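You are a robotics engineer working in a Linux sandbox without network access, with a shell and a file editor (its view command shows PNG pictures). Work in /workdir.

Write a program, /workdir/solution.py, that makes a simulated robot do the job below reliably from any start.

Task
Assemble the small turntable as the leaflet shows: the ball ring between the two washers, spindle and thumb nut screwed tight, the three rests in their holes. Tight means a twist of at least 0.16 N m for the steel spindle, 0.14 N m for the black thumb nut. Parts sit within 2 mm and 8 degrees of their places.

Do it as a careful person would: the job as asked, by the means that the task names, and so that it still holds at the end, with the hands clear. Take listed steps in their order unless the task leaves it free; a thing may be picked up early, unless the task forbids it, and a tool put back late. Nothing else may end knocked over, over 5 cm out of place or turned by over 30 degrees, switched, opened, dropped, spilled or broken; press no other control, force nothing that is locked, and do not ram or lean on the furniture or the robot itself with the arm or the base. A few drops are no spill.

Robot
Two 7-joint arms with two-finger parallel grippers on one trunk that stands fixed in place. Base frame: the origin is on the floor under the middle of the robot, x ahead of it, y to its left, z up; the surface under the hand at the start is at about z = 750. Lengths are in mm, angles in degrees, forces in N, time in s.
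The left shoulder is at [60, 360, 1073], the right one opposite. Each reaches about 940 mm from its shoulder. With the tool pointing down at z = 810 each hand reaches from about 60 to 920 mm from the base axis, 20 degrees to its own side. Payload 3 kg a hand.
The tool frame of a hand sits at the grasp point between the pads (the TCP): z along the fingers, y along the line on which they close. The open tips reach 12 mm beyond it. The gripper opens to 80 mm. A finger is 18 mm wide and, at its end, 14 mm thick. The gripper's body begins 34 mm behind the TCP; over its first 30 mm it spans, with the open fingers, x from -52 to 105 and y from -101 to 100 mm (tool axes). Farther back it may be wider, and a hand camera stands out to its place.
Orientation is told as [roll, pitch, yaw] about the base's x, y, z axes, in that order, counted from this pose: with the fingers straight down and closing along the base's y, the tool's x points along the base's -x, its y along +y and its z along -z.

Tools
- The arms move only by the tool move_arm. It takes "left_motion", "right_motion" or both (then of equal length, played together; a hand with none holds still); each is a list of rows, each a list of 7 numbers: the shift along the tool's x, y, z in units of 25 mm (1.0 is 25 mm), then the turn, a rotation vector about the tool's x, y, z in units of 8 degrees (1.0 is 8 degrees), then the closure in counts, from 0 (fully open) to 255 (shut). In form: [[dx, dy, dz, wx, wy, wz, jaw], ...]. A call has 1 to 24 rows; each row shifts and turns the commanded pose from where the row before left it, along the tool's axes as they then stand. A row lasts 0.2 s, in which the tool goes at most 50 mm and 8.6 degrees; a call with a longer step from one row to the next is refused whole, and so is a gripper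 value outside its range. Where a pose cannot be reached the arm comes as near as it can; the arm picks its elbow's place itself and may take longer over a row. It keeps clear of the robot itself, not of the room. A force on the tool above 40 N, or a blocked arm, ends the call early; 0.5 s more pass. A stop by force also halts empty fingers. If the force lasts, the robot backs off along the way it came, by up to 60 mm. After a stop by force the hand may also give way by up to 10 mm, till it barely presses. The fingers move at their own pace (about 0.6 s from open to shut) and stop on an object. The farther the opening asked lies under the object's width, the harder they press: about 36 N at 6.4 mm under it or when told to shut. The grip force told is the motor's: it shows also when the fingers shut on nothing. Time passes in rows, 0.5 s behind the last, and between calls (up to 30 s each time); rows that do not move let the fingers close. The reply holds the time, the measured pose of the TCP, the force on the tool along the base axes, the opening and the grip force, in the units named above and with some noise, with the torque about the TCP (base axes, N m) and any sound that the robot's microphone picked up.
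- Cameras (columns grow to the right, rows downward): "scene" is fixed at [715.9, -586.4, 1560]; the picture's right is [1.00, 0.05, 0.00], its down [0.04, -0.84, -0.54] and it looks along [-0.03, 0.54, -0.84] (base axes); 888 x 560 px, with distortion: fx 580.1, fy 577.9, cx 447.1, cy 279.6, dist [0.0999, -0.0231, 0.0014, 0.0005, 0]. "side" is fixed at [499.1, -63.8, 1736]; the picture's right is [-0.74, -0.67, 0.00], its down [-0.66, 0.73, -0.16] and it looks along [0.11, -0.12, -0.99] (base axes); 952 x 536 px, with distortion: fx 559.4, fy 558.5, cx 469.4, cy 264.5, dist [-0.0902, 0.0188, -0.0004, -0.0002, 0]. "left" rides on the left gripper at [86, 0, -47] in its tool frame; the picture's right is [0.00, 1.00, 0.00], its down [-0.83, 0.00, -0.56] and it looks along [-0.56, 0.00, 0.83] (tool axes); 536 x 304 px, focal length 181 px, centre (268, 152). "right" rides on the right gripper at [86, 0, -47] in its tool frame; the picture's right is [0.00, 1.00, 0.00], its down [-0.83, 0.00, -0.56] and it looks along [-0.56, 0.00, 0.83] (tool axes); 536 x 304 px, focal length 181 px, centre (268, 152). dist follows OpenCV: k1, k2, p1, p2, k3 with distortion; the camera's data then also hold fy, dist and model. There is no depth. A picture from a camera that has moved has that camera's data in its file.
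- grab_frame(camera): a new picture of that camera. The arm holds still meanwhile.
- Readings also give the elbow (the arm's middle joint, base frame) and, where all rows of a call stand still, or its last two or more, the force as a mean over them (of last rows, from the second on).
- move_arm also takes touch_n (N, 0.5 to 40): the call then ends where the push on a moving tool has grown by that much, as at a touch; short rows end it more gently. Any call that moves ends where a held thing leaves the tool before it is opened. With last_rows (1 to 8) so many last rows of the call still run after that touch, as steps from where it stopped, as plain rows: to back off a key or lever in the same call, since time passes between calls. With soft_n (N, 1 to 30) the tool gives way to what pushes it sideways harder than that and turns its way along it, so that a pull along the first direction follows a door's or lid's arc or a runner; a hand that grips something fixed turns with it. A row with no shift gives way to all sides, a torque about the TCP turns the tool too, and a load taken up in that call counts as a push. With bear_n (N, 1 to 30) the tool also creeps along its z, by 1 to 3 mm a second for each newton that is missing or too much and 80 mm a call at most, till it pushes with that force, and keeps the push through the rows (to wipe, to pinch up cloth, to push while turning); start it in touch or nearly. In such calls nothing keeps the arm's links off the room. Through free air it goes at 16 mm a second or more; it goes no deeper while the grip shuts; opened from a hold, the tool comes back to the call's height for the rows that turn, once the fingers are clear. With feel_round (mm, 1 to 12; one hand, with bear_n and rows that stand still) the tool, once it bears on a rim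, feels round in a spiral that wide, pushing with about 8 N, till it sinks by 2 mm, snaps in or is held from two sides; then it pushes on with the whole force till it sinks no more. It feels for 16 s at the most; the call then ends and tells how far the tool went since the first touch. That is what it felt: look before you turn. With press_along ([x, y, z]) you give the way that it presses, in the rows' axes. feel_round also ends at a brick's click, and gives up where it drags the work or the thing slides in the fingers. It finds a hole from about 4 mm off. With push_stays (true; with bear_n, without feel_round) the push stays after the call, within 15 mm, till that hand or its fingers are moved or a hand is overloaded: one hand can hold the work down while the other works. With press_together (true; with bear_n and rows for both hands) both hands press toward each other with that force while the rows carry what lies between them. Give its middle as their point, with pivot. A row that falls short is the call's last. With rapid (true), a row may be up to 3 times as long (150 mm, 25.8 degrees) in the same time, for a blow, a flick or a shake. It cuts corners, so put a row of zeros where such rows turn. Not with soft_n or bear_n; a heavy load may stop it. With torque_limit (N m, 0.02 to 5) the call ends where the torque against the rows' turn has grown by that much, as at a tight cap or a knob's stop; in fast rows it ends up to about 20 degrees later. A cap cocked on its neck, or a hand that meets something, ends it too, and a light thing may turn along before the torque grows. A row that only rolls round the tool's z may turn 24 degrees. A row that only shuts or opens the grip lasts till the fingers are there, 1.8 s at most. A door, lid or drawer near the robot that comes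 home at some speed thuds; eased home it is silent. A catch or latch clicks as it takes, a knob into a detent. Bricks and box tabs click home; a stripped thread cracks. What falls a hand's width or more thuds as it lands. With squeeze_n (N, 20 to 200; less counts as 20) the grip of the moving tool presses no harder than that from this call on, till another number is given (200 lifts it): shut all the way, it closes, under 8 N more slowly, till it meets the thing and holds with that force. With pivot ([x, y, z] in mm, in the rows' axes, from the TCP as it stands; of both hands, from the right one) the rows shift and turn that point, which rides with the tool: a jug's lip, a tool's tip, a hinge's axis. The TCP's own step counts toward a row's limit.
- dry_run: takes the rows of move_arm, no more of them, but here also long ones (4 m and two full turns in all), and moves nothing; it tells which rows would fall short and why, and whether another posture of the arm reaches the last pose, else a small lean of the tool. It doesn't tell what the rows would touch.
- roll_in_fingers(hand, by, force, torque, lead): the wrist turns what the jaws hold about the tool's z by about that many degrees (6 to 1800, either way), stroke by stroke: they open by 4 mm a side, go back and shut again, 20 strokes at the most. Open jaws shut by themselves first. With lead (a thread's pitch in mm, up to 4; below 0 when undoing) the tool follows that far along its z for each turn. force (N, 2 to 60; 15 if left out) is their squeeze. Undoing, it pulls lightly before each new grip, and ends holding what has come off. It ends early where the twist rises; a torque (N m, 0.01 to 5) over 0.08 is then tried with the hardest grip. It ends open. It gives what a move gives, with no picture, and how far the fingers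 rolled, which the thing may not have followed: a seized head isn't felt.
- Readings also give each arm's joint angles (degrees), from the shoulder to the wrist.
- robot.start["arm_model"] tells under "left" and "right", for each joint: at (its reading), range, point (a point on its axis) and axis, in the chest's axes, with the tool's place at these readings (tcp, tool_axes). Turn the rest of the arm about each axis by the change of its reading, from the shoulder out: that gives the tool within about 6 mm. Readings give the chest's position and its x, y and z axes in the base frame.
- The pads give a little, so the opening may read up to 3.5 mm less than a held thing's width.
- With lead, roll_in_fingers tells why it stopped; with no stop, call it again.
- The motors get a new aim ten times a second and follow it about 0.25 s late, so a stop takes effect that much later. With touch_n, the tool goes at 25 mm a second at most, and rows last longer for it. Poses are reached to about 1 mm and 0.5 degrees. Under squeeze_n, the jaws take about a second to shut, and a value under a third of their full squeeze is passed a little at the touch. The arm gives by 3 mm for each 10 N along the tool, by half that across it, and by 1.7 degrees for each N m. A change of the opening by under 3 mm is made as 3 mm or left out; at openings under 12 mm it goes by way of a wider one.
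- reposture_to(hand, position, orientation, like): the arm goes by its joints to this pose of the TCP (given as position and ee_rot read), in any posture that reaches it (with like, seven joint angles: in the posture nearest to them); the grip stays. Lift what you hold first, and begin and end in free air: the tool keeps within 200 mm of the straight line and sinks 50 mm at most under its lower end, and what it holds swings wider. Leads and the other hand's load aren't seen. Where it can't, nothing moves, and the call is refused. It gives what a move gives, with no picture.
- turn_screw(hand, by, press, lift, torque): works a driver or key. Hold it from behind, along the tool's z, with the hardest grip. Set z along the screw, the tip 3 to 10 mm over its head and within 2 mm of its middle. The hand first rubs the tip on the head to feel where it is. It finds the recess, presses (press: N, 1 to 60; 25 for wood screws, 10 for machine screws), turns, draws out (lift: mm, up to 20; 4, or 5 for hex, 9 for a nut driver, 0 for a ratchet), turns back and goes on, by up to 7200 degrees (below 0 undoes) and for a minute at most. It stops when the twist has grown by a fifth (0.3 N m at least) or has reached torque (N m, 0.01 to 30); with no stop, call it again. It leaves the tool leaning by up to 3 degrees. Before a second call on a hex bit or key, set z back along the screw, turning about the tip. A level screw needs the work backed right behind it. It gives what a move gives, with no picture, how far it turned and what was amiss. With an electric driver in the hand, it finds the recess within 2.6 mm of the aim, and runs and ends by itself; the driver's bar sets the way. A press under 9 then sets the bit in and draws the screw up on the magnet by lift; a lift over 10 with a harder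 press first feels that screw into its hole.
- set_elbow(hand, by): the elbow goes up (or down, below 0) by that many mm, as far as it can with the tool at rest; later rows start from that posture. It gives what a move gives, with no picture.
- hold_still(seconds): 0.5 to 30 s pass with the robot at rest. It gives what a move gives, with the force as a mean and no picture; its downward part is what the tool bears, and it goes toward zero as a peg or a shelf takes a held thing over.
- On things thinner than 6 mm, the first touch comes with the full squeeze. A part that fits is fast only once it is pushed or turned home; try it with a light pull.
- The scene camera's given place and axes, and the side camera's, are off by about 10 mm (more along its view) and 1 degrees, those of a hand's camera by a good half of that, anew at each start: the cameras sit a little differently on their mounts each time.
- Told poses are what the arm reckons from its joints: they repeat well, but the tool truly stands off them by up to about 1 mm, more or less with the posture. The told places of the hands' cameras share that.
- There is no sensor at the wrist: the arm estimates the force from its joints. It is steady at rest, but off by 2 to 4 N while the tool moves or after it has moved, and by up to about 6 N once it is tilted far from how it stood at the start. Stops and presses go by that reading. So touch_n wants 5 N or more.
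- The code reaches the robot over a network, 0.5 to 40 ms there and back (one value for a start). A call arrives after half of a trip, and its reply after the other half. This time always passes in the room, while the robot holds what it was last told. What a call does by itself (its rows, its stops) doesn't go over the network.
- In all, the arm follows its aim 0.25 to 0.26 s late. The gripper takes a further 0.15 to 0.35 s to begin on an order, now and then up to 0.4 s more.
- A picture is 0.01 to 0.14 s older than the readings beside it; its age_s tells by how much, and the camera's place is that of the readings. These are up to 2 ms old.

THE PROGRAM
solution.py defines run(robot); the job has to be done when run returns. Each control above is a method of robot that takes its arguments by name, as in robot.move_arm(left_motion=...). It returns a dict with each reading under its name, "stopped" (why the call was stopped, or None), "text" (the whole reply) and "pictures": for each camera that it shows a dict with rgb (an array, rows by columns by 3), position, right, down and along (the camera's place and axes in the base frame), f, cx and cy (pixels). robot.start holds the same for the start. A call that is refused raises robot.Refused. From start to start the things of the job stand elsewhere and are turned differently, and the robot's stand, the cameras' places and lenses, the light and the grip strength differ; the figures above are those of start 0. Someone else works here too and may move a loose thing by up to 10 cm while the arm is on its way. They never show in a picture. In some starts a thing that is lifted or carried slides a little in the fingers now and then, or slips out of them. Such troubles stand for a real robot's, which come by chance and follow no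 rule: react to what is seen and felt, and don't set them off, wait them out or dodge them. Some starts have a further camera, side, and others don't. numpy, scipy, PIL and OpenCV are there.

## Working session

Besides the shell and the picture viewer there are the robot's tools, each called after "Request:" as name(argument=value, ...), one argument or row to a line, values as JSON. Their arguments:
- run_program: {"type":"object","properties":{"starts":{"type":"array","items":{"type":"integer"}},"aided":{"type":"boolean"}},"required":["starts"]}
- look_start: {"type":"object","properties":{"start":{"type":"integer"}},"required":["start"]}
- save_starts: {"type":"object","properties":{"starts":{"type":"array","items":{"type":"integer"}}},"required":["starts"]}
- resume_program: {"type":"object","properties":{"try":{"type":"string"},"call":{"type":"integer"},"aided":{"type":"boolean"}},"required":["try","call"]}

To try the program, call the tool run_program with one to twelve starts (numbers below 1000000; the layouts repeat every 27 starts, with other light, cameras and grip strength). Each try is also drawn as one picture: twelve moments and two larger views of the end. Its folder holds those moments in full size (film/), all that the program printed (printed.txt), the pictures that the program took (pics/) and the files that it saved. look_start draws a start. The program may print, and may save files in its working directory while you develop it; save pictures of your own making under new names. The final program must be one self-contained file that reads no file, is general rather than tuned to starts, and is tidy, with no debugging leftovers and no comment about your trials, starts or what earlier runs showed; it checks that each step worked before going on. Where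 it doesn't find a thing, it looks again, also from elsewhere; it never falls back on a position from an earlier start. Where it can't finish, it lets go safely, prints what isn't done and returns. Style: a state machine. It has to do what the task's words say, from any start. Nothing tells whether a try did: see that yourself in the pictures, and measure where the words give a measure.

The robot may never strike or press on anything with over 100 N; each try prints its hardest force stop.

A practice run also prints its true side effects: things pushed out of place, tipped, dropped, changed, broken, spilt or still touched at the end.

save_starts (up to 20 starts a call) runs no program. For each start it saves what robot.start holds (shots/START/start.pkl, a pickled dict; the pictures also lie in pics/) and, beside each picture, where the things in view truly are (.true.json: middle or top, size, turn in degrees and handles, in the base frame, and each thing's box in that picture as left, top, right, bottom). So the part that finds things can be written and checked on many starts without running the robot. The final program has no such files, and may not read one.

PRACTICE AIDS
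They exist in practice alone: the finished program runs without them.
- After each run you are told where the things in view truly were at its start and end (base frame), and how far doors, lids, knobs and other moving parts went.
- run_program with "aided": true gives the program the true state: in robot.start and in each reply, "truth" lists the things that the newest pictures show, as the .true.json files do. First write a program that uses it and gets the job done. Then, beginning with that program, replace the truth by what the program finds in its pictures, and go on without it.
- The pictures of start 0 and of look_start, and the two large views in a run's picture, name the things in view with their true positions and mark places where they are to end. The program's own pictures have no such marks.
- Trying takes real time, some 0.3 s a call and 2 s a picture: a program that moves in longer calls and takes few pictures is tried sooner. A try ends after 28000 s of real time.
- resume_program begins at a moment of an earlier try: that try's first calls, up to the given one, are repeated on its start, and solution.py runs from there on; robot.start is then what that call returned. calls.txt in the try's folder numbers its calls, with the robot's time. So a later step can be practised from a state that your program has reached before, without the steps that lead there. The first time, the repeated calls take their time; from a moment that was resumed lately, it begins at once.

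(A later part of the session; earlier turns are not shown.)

```bash
cd /workdir; cat src/h_job.py
```

```text
# --------------------------------------------------------------------------- the job

HEADROOM = 25.0
MOST_VISITS = 10

# The parts that slide over the spindle.
SLEEVES = ("washer", "ring", "head")


class State(Enum):
    SURVEY = auto()
    CALIBRATE = auto()
    TAKE_STOCK = auto()
    PLAN = auto()
    APPROACH = auto()
    GRASP = auto()
    ALIGN = auto()
    SEAT = auto()
    SCREW = auto()
    PRESS = auto()
    INSPECT = auto()
    VERIFY = auto()
    RECOVER = auto()
    HUNT = auto()
    SET_DOWN = auto()
    MOVE_HEAD = auto()
    RETREAT = auto()
    FINISH = auto()
    GIVE_UP = auto()
    END = auto()


class Job:
    """The state machine. Each state is the method of its name and returns the next state."""

    def __init__(self, robot):
        self.robot = robot
        readings = dict(robot.start)
        self.hands = [Hand(robot, side, readings) for side in ("right", "left")]
        self.bench = Bench()
        self.overviews = []
        self.part = self.hole = self.pick = self.goal = None
        self.sighted = self.placed = False
        self.twist = self.turn_due = 0.0
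        self.slide_due = np.zeros(3)
        self.empty_grasps = []
        self.unverified = list(HOLES)
        self.visits = Counter()
        self.attempt = 0
        self.trouble = ""

    @property
    def hand(self):
        """The hand at work; the other one is parked."""
        return self.hands[0]

    def run(self, state=State.SURVEY):
        while state is not State.END:
            self.attempt = self.visits[state]
            self.visits[state] += 1
            if self.attempt >= MOST_VISITS:
                state = self.fail(f"{state.name} was tried {MOST_VISITS} times")
            dev_state(self, state)  # DEV
            try:
                state = getattr(self, state.name.lower())()
            except Dropped:
                state = State.RECOVER
            except (Blocked, self.robot.Refused) as error:
                print(f"{state.name} was cut short: {error}")
                dev_note("BLOCKED", str(error), str(self.hand.readings["stopped"]), self.hand.pose)  # DEV
                state = State.RETREAT

    def carry_on(self):
        """The state that follows from how things stand."""
        if self.bench.foot is None:
            return State.SURVEY
        if self.hand.held:
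            return State.ALIGN
        if not self.sighted:
            return State.CALIBRATE
        if not self.bench.spots:
            return State.TAKE_STOCK
        if self.bench.done == len(STEPS):
            return State.VERIFY
        if self.placed:
            return State.PRESS if self.part.kind in SLEEVES else State.INSPECT
        return State.PLAN

    def fail(self, trouble):
        self.trouble = trouble
        return State.GIVE_UP

    def once_more(self, state, otherwise):
        """Try a state a second time before turning to another one."""
        return otherwise if self.attempt % 2 else state

    def open_holes(self):
        if self.bench.step.kind != "rest":
            return [None]
        return [hole for hole in HOLES if hole not in self.bench.filled]

    # ---- moves

    def within_reach(self, hand, pose):
        """The pose, moved out or in till the arm can take it, clear of the leaflet."""
        outward = 5 * heading(hand.azimuth(pose.place))
        while hand.spare_room(pose) < 0:
            pose = shifted(pose, outward)
        while pose.place[0] > NEAREST_X and hand.spare_room(pose) > 5 and (
                hand.spare_reach(pose) < 0 or gaps(pose, self.bench.leaflet).min() < AMPLE_GAP):
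            pose = shifted(pose, -outward)
        return pose

    def travel(self, goal, hand=None):
        """Go to a pose over the low things on the table, and round the leaflet."""
        hand = hand or self.hand
        hand.aim = goal
        shares = np.linspace(0, 1, 5)
        clear = LOW_TOP + HEADROOM + max(hang(between(hand.pose, goal, share), hand.held)
                                         for share in shares)
        hand.rise_to(clear)
        start, over = hand.pose, raised(goal, max(clear - goal.place[2], 0))
        for share in shares[1:-1]:
            straight = between(start, over, share)
            bent = self.within_reach(hand, straight)
            if apart(bent.place, straight.place) > 1:
                hand.move(bent)
        hand.move(over)
        if clear > goal.place[2]:
            hand.move(goal)

    def park(self, hand, ahead=230, outward=230):
        place = at_height(hand.shoulder + [ahead, -outward * hand.sense, 0], PARKED)
        self.travel(Pose(place, 0, 0), hand)

    def engage(self, hand):
        """Make this the hand at work. Each arm has its own error, so it sights the foot anew."""
        other = next(other for other in self.hands if other is not hand)
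        self.park(other)
        self.hands, self.sighted = [hand, other], False

    def hand_over(self, margin, slide=0):
        """Change hands if this one has too little reach to spare over the target, or its slide."""
        pose = Pose(at_height(self.bench.target(self.hole), CLOSE_VIEW), 0, 0)
        mine, other = (min(hand.spare_reach(pose), hand.spare_reach(shifted(pose, slide)), margin)
                       for hand in self.hands)
        if other > mine:
            self.let_go()
            self.engage(self.hands[1])
        return other > mine

    def view_from(self, spot, swing, back, aside=0, z=CLOSE_VIEW):
        """Look at a spot from so far back and aside, with the hand swung round by so much."""
        hand = self.hand
        yaw = hand.azimuth(spot) + swing * hand.sense
        place = at_height(spot, z) - back * heading(yaw) + aside * hand.sense * heading(yaw + 90)
        place[0] = max(place[0], NEAREST_X)
        self.travel(self.within_reach(hand, Pose(place, yaw, 0)))
        return hand.look()

    def straddle(self, pose):
        """Bring the open fingers down round a part; tell whether nothing was in their way."""
        self.hand.move(raised(pose, 25))
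        self.hand.centre_on(pose.place, 0.5)
        before, left = np.inf, 25.0
        # A touch that does not come again at the same height was an error of the force reading.
        while 2.5 <= left < before - 3:
            before, left = left, self.hand.feel_down(pose.place[2], 8, creep=4)
        return left < 2.5

    def let_go(self):
        self.hand.set_opening(GRIPS[self.part.kind].width + WIDE_PLAY)

    def lay_down(self):
        """Put the held part on a free spot of the table, or else on what is under it."""
        hand = self.hand
        pose = plan_set_down(self.bench, self.hands, self.part).pose
        if pose:
            self.travel(raised(pose, 25))
        hand.feel_down(TABLE_Z + hang(hand.pose, None) - 1, 7, stride=3)
        self.part.place, self.part.strayed = at_height(hand.place, TABLE_Z), True
        self.part.axis = hand.axes @ hand.held.axis
        hand.set_opening(hand.width + WIDE_PLAY)

    def look_for(self, spot):
        """Look round a spot from three sides for the part; tell its sighting and the views."""
        views = [self.view_from(spot, swing + 15 * (self.attempt % 3), 70, z=HUNTING_VIEW)
                 for swing in (-60, 20, 100)]
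        ruled_out = [a for a, b in combinations(self.empty_grasps, 2) if apart(a, b) < 3]
        return self.bench.see_stray(self.part, views, spot, ruled_out), views

    # ---- states: getting to know the table

    def survey(self):
        """Find the foot, or what is built on it, in the pictures of all cameras."""
        pictures = self.robot.start["pictures"]
        if self.attempt or self.bench.foot is not None:
            for hand in self.hands:
                self.park(hand, 390 + 40 * (self.attempt % 2), 60 - 50 * (self.attempt % 4))
            pictures = {name: self.robot.grab_frame(camera=name)["pictures"][name]
                        for name in {"left", "right", "scene", *pictures}}
        self.overviews = [hand.view_of(pictures[hand.side]) for hand in self.hands]
        self.overviews += [View(pictures[name]) for name in ("scene", "side") if name in pictures]
        shape = self.bench.stack(self.placed, HEAD_FROM_AFAR)
        ranked = search(shape, self.overviews, WORKSPACE, TABLE_Z)
        dev_note("survey", ranked[:2])  # DEV
        if not ranked or ranked[0][0] < 0.7:
            return State.SURVEY
        self.bench.foot = foot = ranked[0][1]
        self.engage(self.hand if self.part else min(
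            self.hands, key=lambda hand: apart(hand.shoulder, foot) - 100 * hand.sense))
        return self.carry_on()

    def calibrate(self):
        """Learn how the hand's camera sits on its mount, by seeing the foot from four sides."""
        hand, bench = self.hand, self.bench
        coarse, views, places = bench.stack(self.placed, HEAD_FROM_AFAR), [], [bench.foot]
        for swing, back, aside in ((-70, 50, -40), (10, 70, -50), (90, 35, 50), (170, 10, -30)):
            views.append(self.view_from(places[-1], swing - 10 * (self.attempt % 3), back, aside))
            if not hand.mount.any():
                calibrate_roughly(hand.mount, coarse, views[-1], places[-1])
            sighting, score = find(coarse, views[-1], places[-1], 50, step=2)
            dev_note("cal", hand.mount[:3], sighting.place, sighting.quality, score)  # DEV
            if score < 0.25:
                hand.mount[:] = 0
                return State.SURVEY
            places.append(sighting.place)
        foot, share = calibrate(hand.mount, coarse, views, places[1:])
        dev_note("mount", hand.mount, foot, share)  # DEV
        foot, share = calibrate(hand.mount, bench.stack(self.placed), views, [foot] * len(views))
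        dev_note("mount", hand.mount, foot, share)  # DEV
        if share < 0.55:
            hand.mount[:] = 0
            return State.CALIBRATE
        bench.foot, self.sighted = foot, True
        return self.carry_on()

    def take_stock(self):
        """Find the leaflet and every part, with more views from elsewhere if one is missing."""
        bench, swing = self.bench, 30 + 25 * (self.attempt % 3)
        views = [self.view_from(bench.foot, side * swing, 170 + 30 * self.attempt, z=HIGH_VIEW)
                 for side in (-1, 1)]
        self.overviews += views
        if not len(bench.leaflet):
            bench.see_leaflet(views)
        missing = bench.see_parts(self.overviews)
        if missing:
            print(f"The {missing} is not in sight.")
        if missing or not (len(bench.leaflet) or self.attempt >= 2):
            return State.TAKE_STOCK
        return self.carry_on()

    # ---- states: fitting a part

    def plan(self):
        """Choose the part, the hand and the grasp for the next step."""
        bench, holes = self.bench, self.open_holes()
        parts = [part for part in bench.loose if part.kind == bench.step.kind]
        # A part that is on the turntable, or may be, has to come before the others of its kind.
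        parts = [part for part in parts
                 if part.doubtful or apart(part.middle, bench.foot) < FOOT.radius] or parts
        if any(part.strayed for part in parts):
            self.park(self.hand)
        picks = {part: plan_pick(bench, self.hands, part, holes) for part in parts}
        self.part = min(parts, key=lambda part: picks[part].cost - 100 * part.strayed)
        self.pick = picks[self.part]
        dev_note("plan", self.pick.cost, self.pick.pose, self.pick.detail and (self.pick.detail.hand.side, *self.pick.detail[1:]))  # DEV
        self.turn_due, self.slide_due = 0, 0 * UP
        if self.pick.pose is None:
            if bench.done > HEAD_STEP and self.part.middle[2] < TABLE_Z + STEPS[HEAD_STEP].seat:
                self.slide_due = plan_slide(bench, self.hands, self.part)
            dev_note("slide", self.slide_due)  # DEV
            return State.MOVE_HEAD if self.slide_due.any() else State.HUNT
        if self.part.kind == "rest" and self.pick.cost >= SET_DOWN_COST:
            self.turn_due = plan_head_turn(bench, self.hands, self.part, holes)
            dev_note("head turn", self.turn_due)  # DEV
            if self.turn_due:
                return State.MOVE_HEAD
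        self.hole = self.pick.detail.hole
        if self.pick.detail.hand is not self.hand:
            self.engage(self.pick.detail.hand)
        return State.APPROACH if self.sighted else State.CALIBRATE

    def approach(self):
        """Come over the part and see whether it still stands where it stood."""
        part, hand, pose = self.part, self.hand, self.pick.pose
        self.travel(raised(pose, 50))
        hand.set_opening(self.pick.detail.grasp.opening)
        view = hand.look()
        if part.strayed:
            dev_note("stray", part.shown_by(view))  # DEV
            return State.GRASP if part.shown_by(view) > 0.25 else State.HUNT
        sighting, score = find(part.shape, view, part.place, 20)
        shift = sighting.place - part.place
        dev_note("part", shift, sighting.quality, score)  # DEV
        if sighting.quality < 0.5 or score < 0.45:
            return State.HUNT
        part.place = sighting.place
        self.pick = self.pick._replace(pose=shifted(pose, shift))
        return State.GRASP if np.linalg.norm(shift) < 6 else State.PLAN

    def grasp(self):
        """Take the part; the opening tells whether it is the part that is in the fingers."""
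        part, hand = self.part, self.hand
        if not self.straddle(self.pick.pose):
            dev_note("early touch", hand.place - self.pick.pose.place)  # DEV
            hand.shunned.append(self.pick.pose)
            return self.once_more(State.PLAN, State.HUNT)
        hand.set_opening(0)
        dev_note("grasp", hand.place - self.pick.pose.place, hand.width, hand.readings[f"{hand.side}_gripper_force"])  # DEV
        if not -4 < hand.width - self.pick.detail.grasp.width < 2.5:
            if hand.width < 4:
                self.empty_grasps.append(part.middle)
            hand.shunned.append(self.pick.pose)
            hand.set_opening(self.pick.detail.grasp.opening)
            return State.HUNT
        hand.held = grasp_of(hand.place, hand.axes, part, self.pick.detail.grasp.height)
        hand.move(raised(hand.pose, 15), stride=6)
        return State.ALIGN

    def align(self):
        """Hold the part over its place, and see both the part and the place."""
        hand, bench, part = self.hand, self.bench, self.part
        _, pose, hole = plan_goal(bench, hand, part, hand.held, self.open_holes())
        if pose is None and self.pick.cost < SET_DOWN_COST:
            # What the arm reaches depends on the way it comes; it comes best from over the foot.
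            over = Pose(at_height(bench.foot, HUNTING_VIEW + 35), hand.middle_yaw(bench.foot), 0)
            self.travel(self.within_reach(hand, over))
            _, pose, hole = plan_goal(bench, hand, part, hand.held, self.open_holes())
        dev_note("goal", _, pose, hole)  # DEV
        if pose is None or abs(hand.width - GRIPS[part.kind].width) > 5:
            hand.shunned.append(self.pick.pose)
            return State.SET_DOWN
        self.hole = hole
        self.travel(standing_off(self.at_mouth(pose), 35))
        view = hand.look()
        hand.see_held(view)
        for filled in bench.filled:
            view.cover_shape(REST, bench.hole_place(filled))
        # The head hides the stack, whose place is known from the step before.
        if part.kind != "head" and not bench.see_stack(view):
            hand.shunned.append(pose)
            return (State.ALIGN, State.SURVEY, State.ALIGN, State.SET_DOWN)[self.attempt % 4]
        if part.kind == "rest":
            bench.see_holes(view, bench.filled, hole)
        self.goal = plan_goal(bench, hand, part, hand.held, [hole], [pose.yaw]).pose
        return State.SEAT if self.goal else State.ALIGN

    def at_mouth(self, pose):
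        """The pose, at the height where the held part first meets its counterpart."""
        end = pose.place + tool_axes(pose) @ self.hand.held.offset
        return raised(pose, TABLE_Z + self.bench.step.mouth - end[2])

    def seat(self):
        """Lower the part by feel: a thread onto its mouth, anything else down to its seat."""
        hand, (kind, mouth, seat) = self.hand, self.bench.step
        entry = self.at_mouth(self.goal)
        hand.move(raised(entry, 24))
        if hand.feel_to(raised(entry, 3), 8) < 2:
            hand.centre_on(entry.place, 0.3)
        dev_note("entry", hand.place - entry.place)  # DEV
        if kind in ("washer", "ring"):
            hand.feel_down(self.goal.place[2], 7, stride=2)
            dev_note("seat", hand.held_end[2] - TABLE_Z - seat)  # DEV
            self.placed = True
            self.let_go()
            return State.PRESS
        if kind in THREADS:
            aim, beyond, force, highest = mouth, 15, 7, mouth + 2.5
        else:
            aim, beyond, force, highest = seat, 4.5, 12, mouth - 4
        borne = hand.feel_down(self.goal.place[2] - beyond, force, stride=2) > 1.8
        dev_note("seat", borne, hand.held_end - at_height(self.bench.target(self.hole), TABLE_Z + aim), hand.readings[f"{hand.side}_force"], str(hand.readings["stopped"])[:20])  # DEV
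        if hand.held_end[2] > TABLE_Z + aim + 2:
            hand.see_held(hand.look())
        if hand.held_end[2] > TABLE_Z + highest and kind not in THREADS:
            hand.feel_round(5)
            dev_note("felt", hand.held_end - self.bench.target(self.hole), hand.readings["text"].split("\n")[-3:])  # DEV
        height = hand.held_end[2] - TABLE_Z
        if not borne or height > highest:
            # Each third miss calls for a fresh grasp and sighting; the head hides the stack.
            self.sighted = kind != "head" and self.attempt % 3 < 2
            return State.ALIGN if self.sighted else State.SET_DOWN
        self.placed = True
        self.part.place, self.part.axis = at_height(self.bench.target(self.hole), TABLE_Z + aim), UP
        if kind not in THREADS or abs(self.goal.lean) > 3:
            self.let_go()
        if kind in THREADS:
            return State.SCREW
        return State.PRESS if height > seat + 1.5 else State.INSPECT

    def screw(self):
        """Roll the part in till the twist stops it, following it down between the rolls."""
        if self.hand_over(margin=15):
            return self.carry_on()
        hand, bench, part = self.hand, self.bench, self.part
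        grip, thread, seat = GRIPS[part.kind], THREADS[part.kind], bench.target(None)
        over_end = grip.heights[0] + grip.depth
        if not hand.held:
            pose = easiest(hand, poses_round(part.place, over_end * UP, YAWS, 0, (
                grip.width, grip.width + WIDE_PLAY), bench.obstacles(part), 2)).pose
            if pose is None:
                return self.fail(f"the {part.kind} cannot be reached to turn it")
            self.travel(raised(pose, 45))
            self.let_go()
            if not self.straddle(pose):
                return State.INSPECT
        left = part.place[2] - seat[2]
        for _ in range(6):
            rolled, self.twist = hand.roll(850, thread)
            left = max(left - rolled / 360 * thread.pitch, 0)
            if self.twist and left > 3:
                # It binds far above its seat: back it off, so that it can take the thread anew.
                left += hand.roll(-360, thread)[0] / 360 * thread.pitch
                self.twist = 0.0
            self.let_go()
            if self.twist >= SAFETY * thread.tight:
                break
            hand.centre_on(seat, 0.6)
            hand.feel_down(seat[2] + left + over_end, 8)
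        return State.INSPECT

    def press(self):
        """Push the part home with the fingertips; how far they get tells whether it is there."""
        if self.hand_over(margin=5):
            return self.carry_on()
        hand, part = self.hand, self.part
        top = self.bench.target(self.hole) + (part.shape.height + TIP) * UP
        pose = easiest(hand, [Choice(0, Pose(top, hand.pose.yaw + side, 0))
                              for side in (-90, 90)]).pose
        if pose is None:
            return self.fail(f"the {part.kind} cannot be reached to press it")
        self.travel(pose._replace(place=at_height(top, LOW_TOP + TIP + 10)))
        hand.set_opening(24 if part.kind in SLEEVES else 0)
        hand.centre_on(top, 0.6)
        high = hand.feel_down(top[2] - 4, 9 + 3 * self.attempt, stride=4) - 4
        dev_note("press", high, hand.width, hand.place - top, str(hand.readings["stopped"])[:20])  # DEV
        hand.move(raised(hand.pose, 4))
        hand.set_opening(40)
        if high > 1.7:
            return self.once_more(State.PRESS, State.HUNT)
        return State.INSPECT if high > -2.2 else State.HUNT

    def inspect(self):
        """Look at what is built, and at how high and straight the new part stands in it."""
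        bench, part = self.bench, self.part
        view = self.view_from(bench.target(self.hole), 50 * (self.attempt % 3),
                              10 if part.kind == "rest" else 40)
        if not bench.see_stack(view, extra=1):
            return self.once_more(State.INSPECT, State.SURVEY)
        filled = bench.filled + [self.hole] * (part.kind == "rest")
        if bench.done >= HEAD_STEP:
            bench.see_holes(view, filled)
        if part.kind not in SLEEVES:
            target = bench.target(self.hole)
            seen = gauge(part.shape.on_any_ground(), view, target)
            dev_note("inspect", seen.place - target, tilt_of(seen.axis), seen.quality)  # DEV
            if seen.quality < 0.6 or tilt_of(seen.axis) > 12:
                return self.once_more(State.INSPECT, State.HUNT)
            part.place = at_height(target, seen.place[2])
            home = seen.place[2] - target[2] < 1.8
            if part.kind in THREADS:
                idling = home and not self.twist and self.visits[State.SCREW] > 1
                if idling and part.kind == "nut" and part.strayed:
                    print("The nut turns freely at its seat; it is tried the other way up.")
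                    part.turn_over()
                    self.placed = False
                    self.visits.clear()
                    return State.PLAN
                if not home or self.twist < SAFETY * THREADS[part.kind].tight:
                    return State.SCREW
                print(f"The {part.kind} is tight: the twist rose to {self.twist:.2f} N m.")
            elif not home:
                return State.PRESS
        bench.loose.remove(part)
        bench.filled, bench.done = filled, bench.done + 1
        self.placed, self.twist, self.hole = False, 0.0, None
        self.visits.clear()
        return self.carry_on()

    def verify(self):
        """Inspect each rest once more, since fitting one may have disturbed another."""
        if not self.unverified:
            return State.FINISH
        bench = self.bench
        self.hole, self.placed = self.unverified.pop(), True
        self.part = Part("rest", bench.hole_place(self.hole))
        bench.loose.append(self.part)
        bench.filled.remove(self.hole)
        bench.done -= 1
        return State.INSPECT

    # ---- states: when things go wrong

    def recover(self):
        """The part has left the fingers. Over its place, it may have fallen into it."""
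        hand, part = self.hand, self.part
        print(f"The {part.kind} has slipped out of the fingers.")
        dev_note("DROPPED", hand.place, str(hand.readings["stopped"]))  # DEV
        self.let_go()
        part.place, part.strayed = at_height(hand.place, TABLE_Z), True
        self.placed = apart(hand.place, self.bench.target(self.hole)) < 12
        return self.carry_on() if self.placed else State.HUNT

    def hunt(self):
        """Find the part anew: round where it was last, and then farther off.

        Short of a sure sighting, the best one is tried; the grasp tells whether it was right."""
        part, sure, sightings = self.part, SURE_SIGHTING[self.part.kind], []
        self.placed = False
        farther = [part.place + 200 * heading(angle) for angle in range(0, 360, 60)]
        for spot in [part.place] + [spot for spot in farther if spot[0] > NEAREST_X
                                    and self.bench.beyond(spot) < FAR_OUT - 100]:
            sighting, views = self.look_for(spot)
            if sighting.quality > 0.7 * sure and apart(sighting.place, spot) > 70:
                sighting, views = self.look_for(sighting.place)
            dev_note("truth", dev_truth([part.kind]))  # DEV
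            sightings.append((sighting, views))
            if sighting.quality > sure:
                break
        best, views = max(sightings, key=lambda entry: entry[0].quality + sure * (
            (entry[0].quality > sure) - apart(entry[0].place, part.place) / 1500))
        if best.quality < 0.55 * sure:
            return self.fail(f"the {part.kind} is nowhere to be seen")
        part.found_at(best)
        dev_note("found", part.middle, part.axis)  # DEV
        self.bench.see_neighbours(part, views)
        return self.carry_on()

    def set_down(self):
        """Lay down a part that cannot be fitted as it is held."""
        self.lay_down()
        return State.HUNT

    def move_head(self):
        """Take the head by its hub: to turn an open hole toward the hand, or to slide the whole
        turntable away from a part that lies under the head."""
        self.hole = None
        if self.hand_over(margin=5, slide=self.slide_due):
            return self.carry_on()
        hand, bench, by, slide = self.hand, self.bench, self.turn_due, self.slide_due
        grips = grasps(bench, Part("head", bench.foot + STEPS[HEAD_STEP].seat * UP))
        for share, (_, pose, (_, opening, _)) in product((1, 0.7, 0.4), rated_for(hand, grips)):
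            moved = Pose(pose.place + share * slide, pose.yaw + share * by, pose.lean)
            if (pose.lean == 0 and min(hand.spare_turn(moved), hand.spare_reach(moved)) >= 0
                    and gaps(moved, bench.leaflet).min() > LEAST_GAP):
                break
        else:
            return self.fail("the head cannot be reached to move it")
        self.travel(raised(pose, 45))
        hand.set_opening(opening)
        if self.straddle(pose):
            hand.set_opening(0)
            dev_note("hub", hand.width, dev_yaws())  # DEV
            hand.glide(moved._replace(place=hand.place + share * slide), stride=10)
            bench.foot = bench.foot + at_height(hand.place - pose.place, 0)
            bench.head_turn += hand.pose.yaw - pose.yaw
            hand.set_opening(opening)
        view = self.view_from(bench.foot, 0, 40)
        dev_note("turned", dev_yaws())  # DEV
        if not bench.see_stack(view):
            return State.SURVEY
        bench.see_holes(view, bench.filled)
        return State.HUNT if slide.any() else self.carry_on()

    def retreat(self):
        """After a move that did not go through, its aim is avoided from now on."""
        if self.hand.aim:
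            self.hand.shunned.append(self.hand.aim)
        if self.placed:
            self.let_go()
        return self.carry_on()

    # ---- states: the end

    def finish(self):
        self.park(self.hand)
        print("The turntable is assembled.")
        return State.END

    def give_up(self):
        mishaps = (Blocked, Dropped, self.robot.Refused)
        with suppress(*mishaps):
            if self.hand.held and not self.placed:
                self.lay_down()
        with suppress(*mishaps):
            if self.part:
                self.let_go()
            self.park(self.hand)
        left = ", ".join(step.kind for step in STEPS[self.bench.done:]) or "nothing"
        print(f"Not finished: {self.trouble}. Still to fit: {left}.")
        return State.END


def run(robot):
    Job(robot).run()
```

```bash
cd /workdir; cat src/f_bench.py; sed -n 150,315p src/c_vision.py
```

```text
# --------------------------------------------------------------------------- what is on the table

# A step: the heights over the table of the part's lower end, where it first meets its
# counterpart and where it ends.
Step = namedtuple("Step", "kind mouth seat")
STEPS = (Step("spindle", 34, 25), Step("washer", 84, 46), Step("ring", 84, 50),
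         Step("washer", 84, 56), Step("head", 84, 60), Step("nut", 92.3, 84.3),
         Step("rest", 69, 60), Step("rest", 69, 60), Step("rest", 69, 60))
HEAD_STEP = [step.kind for step in STEPS].index("head")
HOLES, HOLE_CIRCLE = range(3), 50.0

# No part is looked for so far outside the patch where things stood.
FAR_OUT = 260.0


@dataclass(eq=False)
class Part:
    """A loose part: the middle of its lower end, its axis, and whether it has gone astray."""

    kind: str
    place: np.ndarray
    axis: np.ndarray = field(default_factory=UP.copy)
    strayed: bool = False
    doubtful: bool = False

    @property
    def shape(self):
        return SHAPES[self.kind]

    @property
    def middle(self):
        return self.place + self.shape.height / 2 * self.axis

    def turn_over(self):
        self.place, self.axis = self.place + self.shape.height * self.axis, -self.axis

    def found_at(self, sighting):
        """Take up a sighting. The nut looks alike from both ends, so it keeps the sense it had."""
        reversed_ = self.kind == "nut" and sighting.axis @ self.axis < 0
        self.place, self.axis, self.strayed = sighting.place, sighting.axis, True
        self.doubtful = sighting.quality < SURE_SIGHTING[self.kind]
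        if reversed_:
            self.turn_over()

    def shown_by(self, view):
        """How well a view shows the part where it is thought to be; NaN if out of sight."""
        scores = match(looks(self.kind, self.axis), view, self.place, square_grid(2, 1), self.axis,
                       least_share=0.1)
        return np.fmax.reduce(scores)


def surface(shape, place, axis=UP, spacing=6.0):
    """Points on a shape's walls and top faces."""
    points = []
    for bore, radius, bottom, top in shape.solids:
        circles = [(radius, z) for z in np.linspace(bottom, top, 2 + int((top - bottom) / spacing))]
        circles += [(r, top) for r in np.arange(radius - spacing, bore, -spacing)]
        for r, z in circles:
            angles = np.linspace(0, 2 * np.pi, 8 + int(2 * np.pi * r / spacing), endpoint=False)
            points.append(np.column_stack([r * np.cos(angles), r * np.sin(angles), z + 0 * angles]))
    return place + np.vstack(points) @ frame_about(axis).T


class Bench:
    """What is known of the things on the table and of how far the turntable is built."""

    def __init__(self):
        self.foot = None
        self.loose = []
        self.holder = self.leaflet = np.zeros((0, 3))
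        self.spots = []
        self.done = 0
        self.head_turn = 0.0
        self.filled = []

    @property
    def step(self):
        return STEPS[self.done]

    def stack(self, extra=0, head=HEAD):
        """The shape of the foot with the parts on it, but for the rests."""
        steps = [step for step in STEPS[:self.done + extra] if step.kind != "rest"]
        shape = FOOT.hidden() if any(step.kind == "head" for step in steps) else FOOT
        for step in steps:
            part = head.on_any_ground() if step.kind == "head" else SHAPES[step.kind].hidden()
            shape += part.raised(step.seat)
        return shape

    def hole_place(self, hole, turned=0.0):
        angle = self.head_turn + turned + 120 * hole
        return self.foot + HOLE_CIRCLE * heading(angle) + STEPS[-1].seat * UP

    def target(self, hole):
        """Where the lower end of this step's part is to end."""
        return self.foot + self.step.seat * UP if hole is None else self.hole_place(hole)

    def others(self, part):
        """All parts but this one, loose or built in."""
        built = [Part(step.kind, self.foot + step.seat * UP)
                 for step in STEPS[:self.done] if step.kind != "rest"]
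        built += [Part("rest", self.hole_place(hole)) for hole in self.filled]
        return built + [other for other in self.loose if other is not part]

    def low_things(self, without=None):
        """Points on all that stands on the table, but for the leaflet."""
        parts = [Part("foot", self.foot)] + self.others(without)
        return np.vstack([self.holder] + [surface(p.shape, p.place, p.axis) for p in parts])

    def obstacles(self, without=None):
        return np.vstack([self.low_things(without), self.leaflet])

    def beyond(self, place):
        """How far a place lies outside the patch where things stood, which is surely table."""
        stood = np.vstack([self.holder, self.leaflet, self.spots])[:, :2].astype(np.float32)
        return max(0.0, -cv2.pointPolygonTest(cv2.convexHull(stood), place[:2].tolist(), True))

    def likelihood(self, part, sighting):
        """A part lies level on the table or else rests on something, and seldom gets far out."""
        points = surface(part.shape, sighting.place, sighting.axis)
        oddness = min(abs(tilt - tilt_of(sighting.axis)) for tilt in LEVEL_TILTS[part.kind])
        level = oddness < 15 and abs(points[:, 2].min() - TABLE_Z) < 10
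        borne = level or KDTree(self.obstacles(part)).query(points)[0].min() < 10
        return (1.0 if borne else 0.4) * max(0.0, 1 - (self.beyond(sighting.place) / FAR_OUT) ** 2)

    def free_spots(self, part):
        """Places on the table with room for a part's middle, the roomiest first.

        They lie between the places where things stood, and so are sure to be on the table."""
        points = self.obstacles(part)
        spots = self.spots + [a + share * (b - a) for a, b in combinations(self.spots, 2)
                              for share in (0.25, 0.5, 0.75)]
        room = [np.linalg.norm((points - spot)[:, :2], axis=1).min() for spot in spots]
        needed = np.hypot(part.shape.radius, part.shape.height / 2) + 6
        return [spots[i] for i in np.argsort(room)[::-1] if room[i] > needed]

    def see_leaflet(self, views):
        found = search_leaflet(views, self.foot)
        if found:
            shares = box_corners(np.linspace(-0.5, 0.5, 36), np.linspace(0, 1, 25), [0])
            self.leaflet = leaflet_sheet(*found, shares[:, 0], shares[:, 1])

    def see_parts(self, views):
        """Find the holder and all the parts; tell the name of what is not seen."""
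        area = area_round(self.foot, 450)
        found = search_holder(views, area)
        if not found:
            return "holder"
        middle, yaw = found
        parts = [Part(kind, place) for (kind, *_), place in zip(HOLDER, holder_places(*found))]
        for part in parts:
            best, _ = max((find(part.shape, view, part.place, 9) for view in views
                           if view.error == min(other.error for other in views)),
                          key=lambda entry: entry[1])
            dev_note("stock", part.kind, best.place - part.place, best.quality, _)  # DEV
            part.place = best.place if best.quality > 0.6 else part.place
        for kind, shape, least in (("head", HEAD_FROM_AFAR, 0.8), ("nut", NUT, 0.8)):
            taken = [(self.foot, 75)] + [(part.place, part.shape.radius + 12) for part in parts]
            ranked = search(shape, views, area, TABLE_Z, taken)
            dev_note("stock", kind, ranked[:2])  # DEV
            if not ranked or ranked[0][0] < least:
                return kind
            parts.append(Part(kind, ranked[0][1]))
        half = HOLDER_SIZE / 2
        top = box_corners(np.linspace(-half[0], half[0], 24), np.linspace(-half[1], half[1], 37),
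                          [HOLDER_SIZE[2]]) @ turn(yaw * UP).T + middle
        pegs = [surface(PEG, at_height(part.place, TABLE_Z)) for part in parts
                if part.kind in ("washer", "ring")]
        self.holder, self.loose = np.vstack([top, *pegs]), parts
        self.spots = [at_height(place, TABLE_Z) for place in [self.foot] + [p.place for p in parts]]
        return None

    def see_stray(self, part, views, spot, ruled_out=()):
        """The likeliest sighting of a part round a spot, on the table or on what is built."""
        grounds = [(area_round(spot, 150), TABLE_Z + 10)]
        if apart(spot, self.foot) < 200:
            grounds += [(area_round(self.foot, 75), TABLE_Z + z)
                        for z in range(30, int(self.stack().height), 23)]
        taken = [other.middle for other in self.others(part)]
        found = [seen._replace(quality=seen.quality * self.likelihood(part, seen))
                 for seen in hunt(part.kind, views, grounds, [*taken, *ruled_out])]
        return max(found, key=lambda seen: seen.quality, default=Sighting(spot, UP, 0.0))

    def see_neighbours(self, part, views):
        """Follow the loose parts that a falling part has knocked from their places."""
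        for other in self.loose:
            near = other is not part and apart(other.middle, part.middle) < 130
            if near and np.fmax.reduce([other.shown_by(view) for view in views]) < 0.45:
                seen = self.see_stray(other, views, other.place)
                dev_note("neighbour", other.kind, seen.place, seen.quality)  # DEV
                if seen.quality > SURE_SIGHTING[other.kind]:
                    other.found_at(seen)

    def see_stack(self, view, extra=0):
        """Find the exact place of what is built so far; tell whether it is seen.

        What is left of the camera's error may make it look a little higher or lower."""
        for rise in (0, 2, -2):
            sighting, score = find(self.stack(extra), view, self.foot + rise * UP, 30, step=1.5,
                                   least_share=0.2)
            dev_note("stack", sighting.place - self.foot, sighting.quality, score)  # DEV
            if sighting.quality > 0.5 and score > 0.2:
                self.foot = at_height(sighting.place, TABLE_Z)
                return True
        return False

    def see_holes(self, view, filled, aim=None):
        """Find how the head is turned, by its open holes and by the rests in the others.

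        What error is left is put into the foot's place, so that the hole aimed at is exact."""
        turns = np.arange(0, 360, 2)
        open_, taken = (np.nan_to_num([match(shape, view, self.hole_place(0, angle), HERE)[0]
                                       for angle in turns], nan=0.3) for shape in (HOLE, REST))
        total = sum(np.roll(taken if hole in filled else open_, -60 * hole) for hole in HOLES)
        best = np.argmax(total + 0.1 * np.cos(np.radians(turns)) + 0.1 * (turns == 0))
        dev_note("holes", turns[best], total.max(), np.sort(total)[-30])  # DEV
        self.head_turn += turns[best]
        for hole in sorted(set(HOLES) - set(filled), key=lambda hole: hole == aim):
            seen = fit(HOLE, [view], self.hole_place(hole))
            dev_note("hole", hole, seen.place - self.hole_place(hole), seen.quality)  # DEV
            if seen.quality > 0.6 and apart(seen.place, self.hole_place(hole)) < 3:
                self.head_turn = bearing(seen.place - self.foot) - 120 * hole
                if hole == aim:
                    self.foot = self.foot + seen.place - self.hole_place(hole)

def match(shape, view, place, shifts, axis=UP, step=1.0, most=40, least_share=0.4):
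    """The shape's match with the picture at each shift from a place; NaN where out of sight."""
    lens, axes = view.lens()
    depth = (place - lens) @ axes[:, 2]
    edge = outline(shape, view, place, axis, 2.5, most)
    if depth < 30 or not len(edge.points):
        return np.full(len(shifts), np.nan)
    local = ((place + edge.points - lens) @ axes).astype(np.float32)
    pixels = view.flatten(local[None] + (shifts @ axes).astype(np.float32)[:, None])
    gap = np.float32(max(1.4, 0.8 * step * view.focal[0] / depth))
    shown = view.shows(pixels)
    contrasts = view.contrast(pixels, edge.normals.astype(np.float32), edge.cues, gap)
    count = shown.sum(1)
    score = np.sum(contrasts * shown, 1) / np.maximum(count, 0.7 * len(local))
    return np.where(count >= least_share * len(local), score, np.nan)


def square_grid(reach, step):
    line = np.arange(-round(reach / step), round(reach / step) + 1) * float(step)
    x, y = np.meshgrid(line, line, indexing="ij")
    return np.column_stack([x.ravel(), y.ravel(), np.zeros(x.size)])


def match_map(shape, view, corner, cells, step, axis=UP, tile=25):
    """The match of a shape over a grid of cells that begins at a corner."""
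    scores = np.full((cells[0] + tile, cells[1] + tile), np.nan, np.float32)
    shifts = square_grid(tile // 2 * step, step)
    for i in range(0, cells[0], tile):
        for j in range(0, cells[1], tile):
            middle = corner + np.array([i + tile // 2, j + tile // 2, 0]) * step
            if view.shows(view.project(middle + shifts[None, ::12])).any():
                found = match(shape, view, middle, shifts, axis, step, most=24)
                scores[i:i + tile, j:j + tile] = found.reshape(tile, tile)
    return scores[:cells[0], :cells[1]]


def peaks(scores, window, count):
    """The indices of the highest local maxima, the best first."""
    scores = np.nan_to_num(scores, nan=-1.0)
    found = np.argwhere((scores == maximum_filter(scores, window)) & (scores > 0))
    return sorted(map(tuple, found), key=lambda index: -scores[index])[:count]


def mark_edges(shape, view, place, axis, reach):
    """Find each outline point's edge within so many pixels; also tell how many were sought."""
    edge = outline(shape, view, place, axis)
    if not edge.share:
        return Marks(np.zeros((0, 3)), np.zeros((0, 2)), np.zeros((0, 2))), 0
    shown = view.shows(edge.pixels[None])[0]
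    points, pixels, normals, cues = (values[shown] for values in edge[:4])
    offsets = np.arange(-reach - 1.25, reach + 1.26, 0.25)
    track = pixels[:, None] + normals[:, None] * offsets[:, None]
    colours = sample(view.rgb, track, cv2.INTER_CUBIC)
    grey = colours.mean(2)
    slope = np.linalg.norm(colours[:, 6:-2] - colours[:, 2:-6], axis=2)
    dip = grey[:, 8:] + grey[:, :-8] - 2 * grey[:, 4:-4]
    strength = np.where(cues[:, 4:], dip, slope)
    agrees = view.contrast(track[:, 4:-4], normals[:, None], cues[:, None], 1.5) > 0.2
    before, here, after = strength[:, :-2], strength[:, 1:-1], strength[:, 2:]
    offsets = offsets[5:-5]
    merit = here * ((here >= before) & (here > after) & agrees[:, 1:-1])
    merit *= 1 - 0.5 * (offsets / reach) ** 2
    rows, best = np.arange(len(points)), merit.argmax(1)
    before, here, after = before[rows, best], here[rows, best], after[rows, best]
    shift = offsets[best] + 0.125 * (before - after) / np.minimum(before - 2 * here + after, -1e-6)
    good = merit[rows, best] > 3
    return Marks(points[good], (pixels + normals * shift[:, None])[good], normals[good]), len(rows)


def misses(view, marks, points, mount=None):
    """By how many pixels these points miss their marked edges."""
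    return np.sum((view.project(points, mount) - marks.pixels) * marks.normals, 1)


def solve(residuals, start, prior, spread, scale):
    """Robust least squares, with a prior value and spread for each unknown."""
    values = np.array(start, float)
    pull = np.diag(1 / np.asarray(spread, float) ** 2)
    for _ in range(4):
        miss = residuals(values)
        slopes = np.column_stack([(residuals(values + 0.01 * e) - miss) / 0.01
                                  for e in np.eye(len(values))])
        weighted = slopes.T / (1 + (miss / scale) ** 2) ** 2
        gradient = weighted @ miss + pull @ (values - prior)
        values -= np.linalg.solve(weighted @ slopes + pull, gradient)
    return values


def fit(shape, views, place, axis=UP, shift=(20, 20, 0), tilt=0.0, along=np.eye(3)):
    """Refine a shape's pose. shift gives the spread allowed along each of the axes `along`,
    tilt the spread of its turn about their x and y."""
    spread = np.maximum([*shift, *np.broadcast_to(tilt, 2)], 1e-3)
    values = np.zeros(5)

    def pose(v):
        return place + along @ v[:3], turn(along[:, :2] @ v[3:])

    for reach in (3.0, 2.0, 1.5):
        origin, turned = pose(values)
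        marked, sought = zip(*(mark_edges(shape, view, origin, turned @ axis, reach)
                               for view in views))
        if sum(len(marks.points) for marks in marked) < 8:
            return Sighting(origin, turned @ axis, 0.0)

        def residuals(v):
            middle, rotation = pose(v)
            return np.concatenate([misses(view, marks, middle + marks.points @ turned @ rotation.T)
                                   for view, marks in zip(views, marked)])

        values = solve(residuals, values, 0, spread, reach / 2)
    origin, turned = pose(values)
    agreeing = np.sum(abs(residuals(values)) < 0.7)
    return Sighting(origin, turned @ axis, float(agreeing / sum(sought)))


def find(shape, view, near, reach, axis=UP, step=1.0, least_share=0.4):
    """The best sighting of a shape within reach of a place at the same height, and its match."""
    shifts = square_grid(reach, step)
    scores = match(shape, view, near, shifts, axis, step, least_share=least_share)
    if np.isnan(scores).all():
        return Sighting(near, axis, 0.0), 0.0
    sighting = fit(shape, [view], near + shifts[np.nanargmax(scores)], axis)
    score = match(shape, view, sighting.place, HERE, axis, least_share=least_share)
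    return sighting, float(np.nan_to_num(score[0]))


def gauge(shape, view, place):
    """The sighting of an upright shape that stands at a place, or somewhat higher."""
    rises = np.arange(-3, 12, 0.5)[:, None] * UP
    scores = np.nan_to_num(match(shape, view, place, rises, least_share=0))
    return fit(shape, [view], place + rises[scores.argmax()], shift=(1, 1, 5), tilt=5)


def calibrate_roughly(mount, shape, view, near):
    """Set a hand camera's mount error along its view, in place, by how large a shape looks."""
    scores = {}
    for depth in range(-30, 31, 5):
        mount[:3] = depth * LENS_AXES[:, 2]
        scores[depth] = find(shape, view, near, 50, step=2)[1]
    mount[:3] = max(scores, key=scores.get) * LENS_AXES[:, 2]


def calibrate(mount, shape, views, places):
    """Fit a hand camera's mount error, in place, to views of one thing that stood still.

    Returns the thing's place and the worst view's share of edge points that agree."""
    height = places[0][2]
    values = np.array([*mount, *np.mean(places, 0)[:2]])
    prior = np.array([0.0] * 6 + [*values[6:]])
    for reach, scale in ((3.0, 30.0), (3.0, 3.0), (3.0, 1.5), (2.0, 1.0), (1.5, 0.7)):
        marked = [mark_edges(shape, view, place, UP, reach) for view, place in zip(views, places)]

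        def each_view(v):
            return [misses(view, marks, at_height(v[6:], height) + marks.points, v[:6])
                    for view, (marks, _) in zip(views, marked)]

        values = solve(lambda v: np.concatenate(each_view(v)), values, prior,
                       [2.0, 2.0, 4.0] + [0.25] * 3 + [100.0] * 2, scale)
        mount[:] = values[:6]
        places = [at_height(values[6:], height)] * len(views)
    shares = [np.sum(abs(miss) < 0.8) / max(sought, 1)
              for miss, (_, sought) in zip(each_view(values), marked)]
    return places[0], float(min(shares))
```

```bash
cd /workdir; ls runs | tail -12; tail -60 runs/062_start3024/notes.txt | cut -c1-170; cat dev/x_one.py
```

```text
059_start3011
060_start3016
061_start3012
062_start3019
062_start3020
062_start3021
062_start3022
062_start3023
062_start3024
062_start3025
062_start3026
062_start3027
    stack [ 0.79 -0.07  2.  ] 0.94 0.92
    holes 0 2.52 0.47
    hole 1 [-0.16  0.95  0.  ] 0.88
    hole 2 [ 0.45 -0.31  0.  ] 0.56
    inspect [-0.42  0.21  3.15] 0.46 1.00
#423 t1115 6 rest PRESS 
    press 0.00 0.00 [0.8  0.02 0.  ] None
#429 t1126 6 rest INSPECT foot[648, -69, 767]t0 rest[697, -58, 830]t0 rest[791, -279, 777]t0 rest[766, -318, 777]t0
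    stack [-0.34  0.26  0.  ] 0.39 0.25
    stack [ 0.25 -0.21  2.  ] 0.89 0.86
    holes 0 2.36 0.49
    hole 1 [-1.36  0.83  0.  ] 1.00
    hole 2 [-0.39  0.17  0.  ] 0.88
    inspect [-0.15 -0.    2.98] 0.53 0.94
#433 t1133 6 rest PRESS 
    press 0.00 0.00 [1.45 0.31 0.  ] None
#439 t1144 6 rest INSPECT foot[648, -69, 767]t0 rest[697, -58, 830]t0 rest[791, -279, 777]t0 rest[766, -318, 777]t0
    stack [-1.43  0.44  0.  ] 0.64 0.50
    holes 2 2.27 0.78
    hole 1 [0. 0. 0.] 0.00
    hole 2 [-1.51  0.2   0.  ] 1.00
    inspect [ 0.54 -0.23  2.46] 0.89 1.00
#443 t1151 6 rest PRESS 
    press -0.30 0.00 [ 1.74 -0.17 -0.3 ] None
#449 t1162 6 rest INSPECT foot[648, -69, 767]t0 rest[697, -59, 830]t0 rest[791, -279, 777]t0 rest[766, -318, 777]t0
    stack [ 1.49 -0.28  0.  ] 0.45 0.26
    stack [0.96 0.02 2.  ] 0.92 0.90
    holes 0 2.83 0.46
    hole 1 [0.02 0.84 0.  ] 0.81
    hole 2 [ 0.27 -0.75  0.  ] 0.50
    inspect [-0.57  0.28  2.45] 0.47 0.98
#452 t1164 6 rest PRESS 
    press -0.20 0.00 [ 1.06  0.47 -0.2 ] None
#460 t1177 6 rest INSPECT foot[648, -69, 767]t0 rest[697, -58, 830]t0 rest[791, -279, 777]t0 rest[766, -318, 777]t0
    stack [-0.44  0.23  0.  ] 0.37 0.19
    stack [ 0.1  -0.22  2.  ] 0.89 0.87
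    holes 0 2.44 0.49
    hole 1 [-1.24  1.08  0.  ] 1.00
    hole 2 [-0.35  0.13  0.  ] 0.94
    inspect [-0.21  0.06  3.1 ] 0.33 0.94
#463 t1180 6 rest PRESS 
    press 0.10 0.00 [1.03 0.06 0.1 ] None
#469 t1191 6 rest INSPECT foot[648, -69, 767]t0 rest[697, -59, 830]t0 rest[791, -279, 777]t0 rest[766, -318, 777]t0
    stack [-0.93  0.18  0.  ] 0.63 0.49
    holes 2 2.26 0.76
    hole 1 [0. 0. 0.] 0.00
    hole 2 [-1.27 -0.    0.  ] 1.00
    inspect [ 0.66 -0.18  2.43] 1.09 0.90
#473 t1198 6 rest PRESS 
    press -0.30 0.00 [ 1.06 -0.25 -0.3 ] None
#479 t1208 6 rest INSPECT foot[648, -69, 767]t0 rest[697, -59, 830]t0 rest[791, -279, 777]t0 rest[766, -318, 777]t0
    stack [1.06 1.1  0.  ] 0.40 0.17
    stack [ 1.06 -0.1   2.  ] 0.92 0.91
    holes 0 2.68 0.48
    hole 1 [0.04 0.52 0.  ] 0.81
    hole 2 [ 0.45 -0.2   0.  ] 0.56
    inspect [-0.5   0.13  2.73] 0.49 0.98
#482 t1211 6 rest PRESS 
    press -0.30 0.00 [ 0.72  0.53 -0.3 ] None
#490 t1224 6 rest GIVE_UP foot[648, -69, 767]t0 rest[697, -59, 830]t0 rest[791, -279, 777]t0 rest[766, -318, 777]t0
class Stop(Exception): pass
def experiment(job):
    global HOOK
    d = job.bench.done
    def HOOK(job, state):
        if job.bench.done > d: raise Stop
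    try: job.run(State[SNAP[0]])
    except Stop: print('step done')
```

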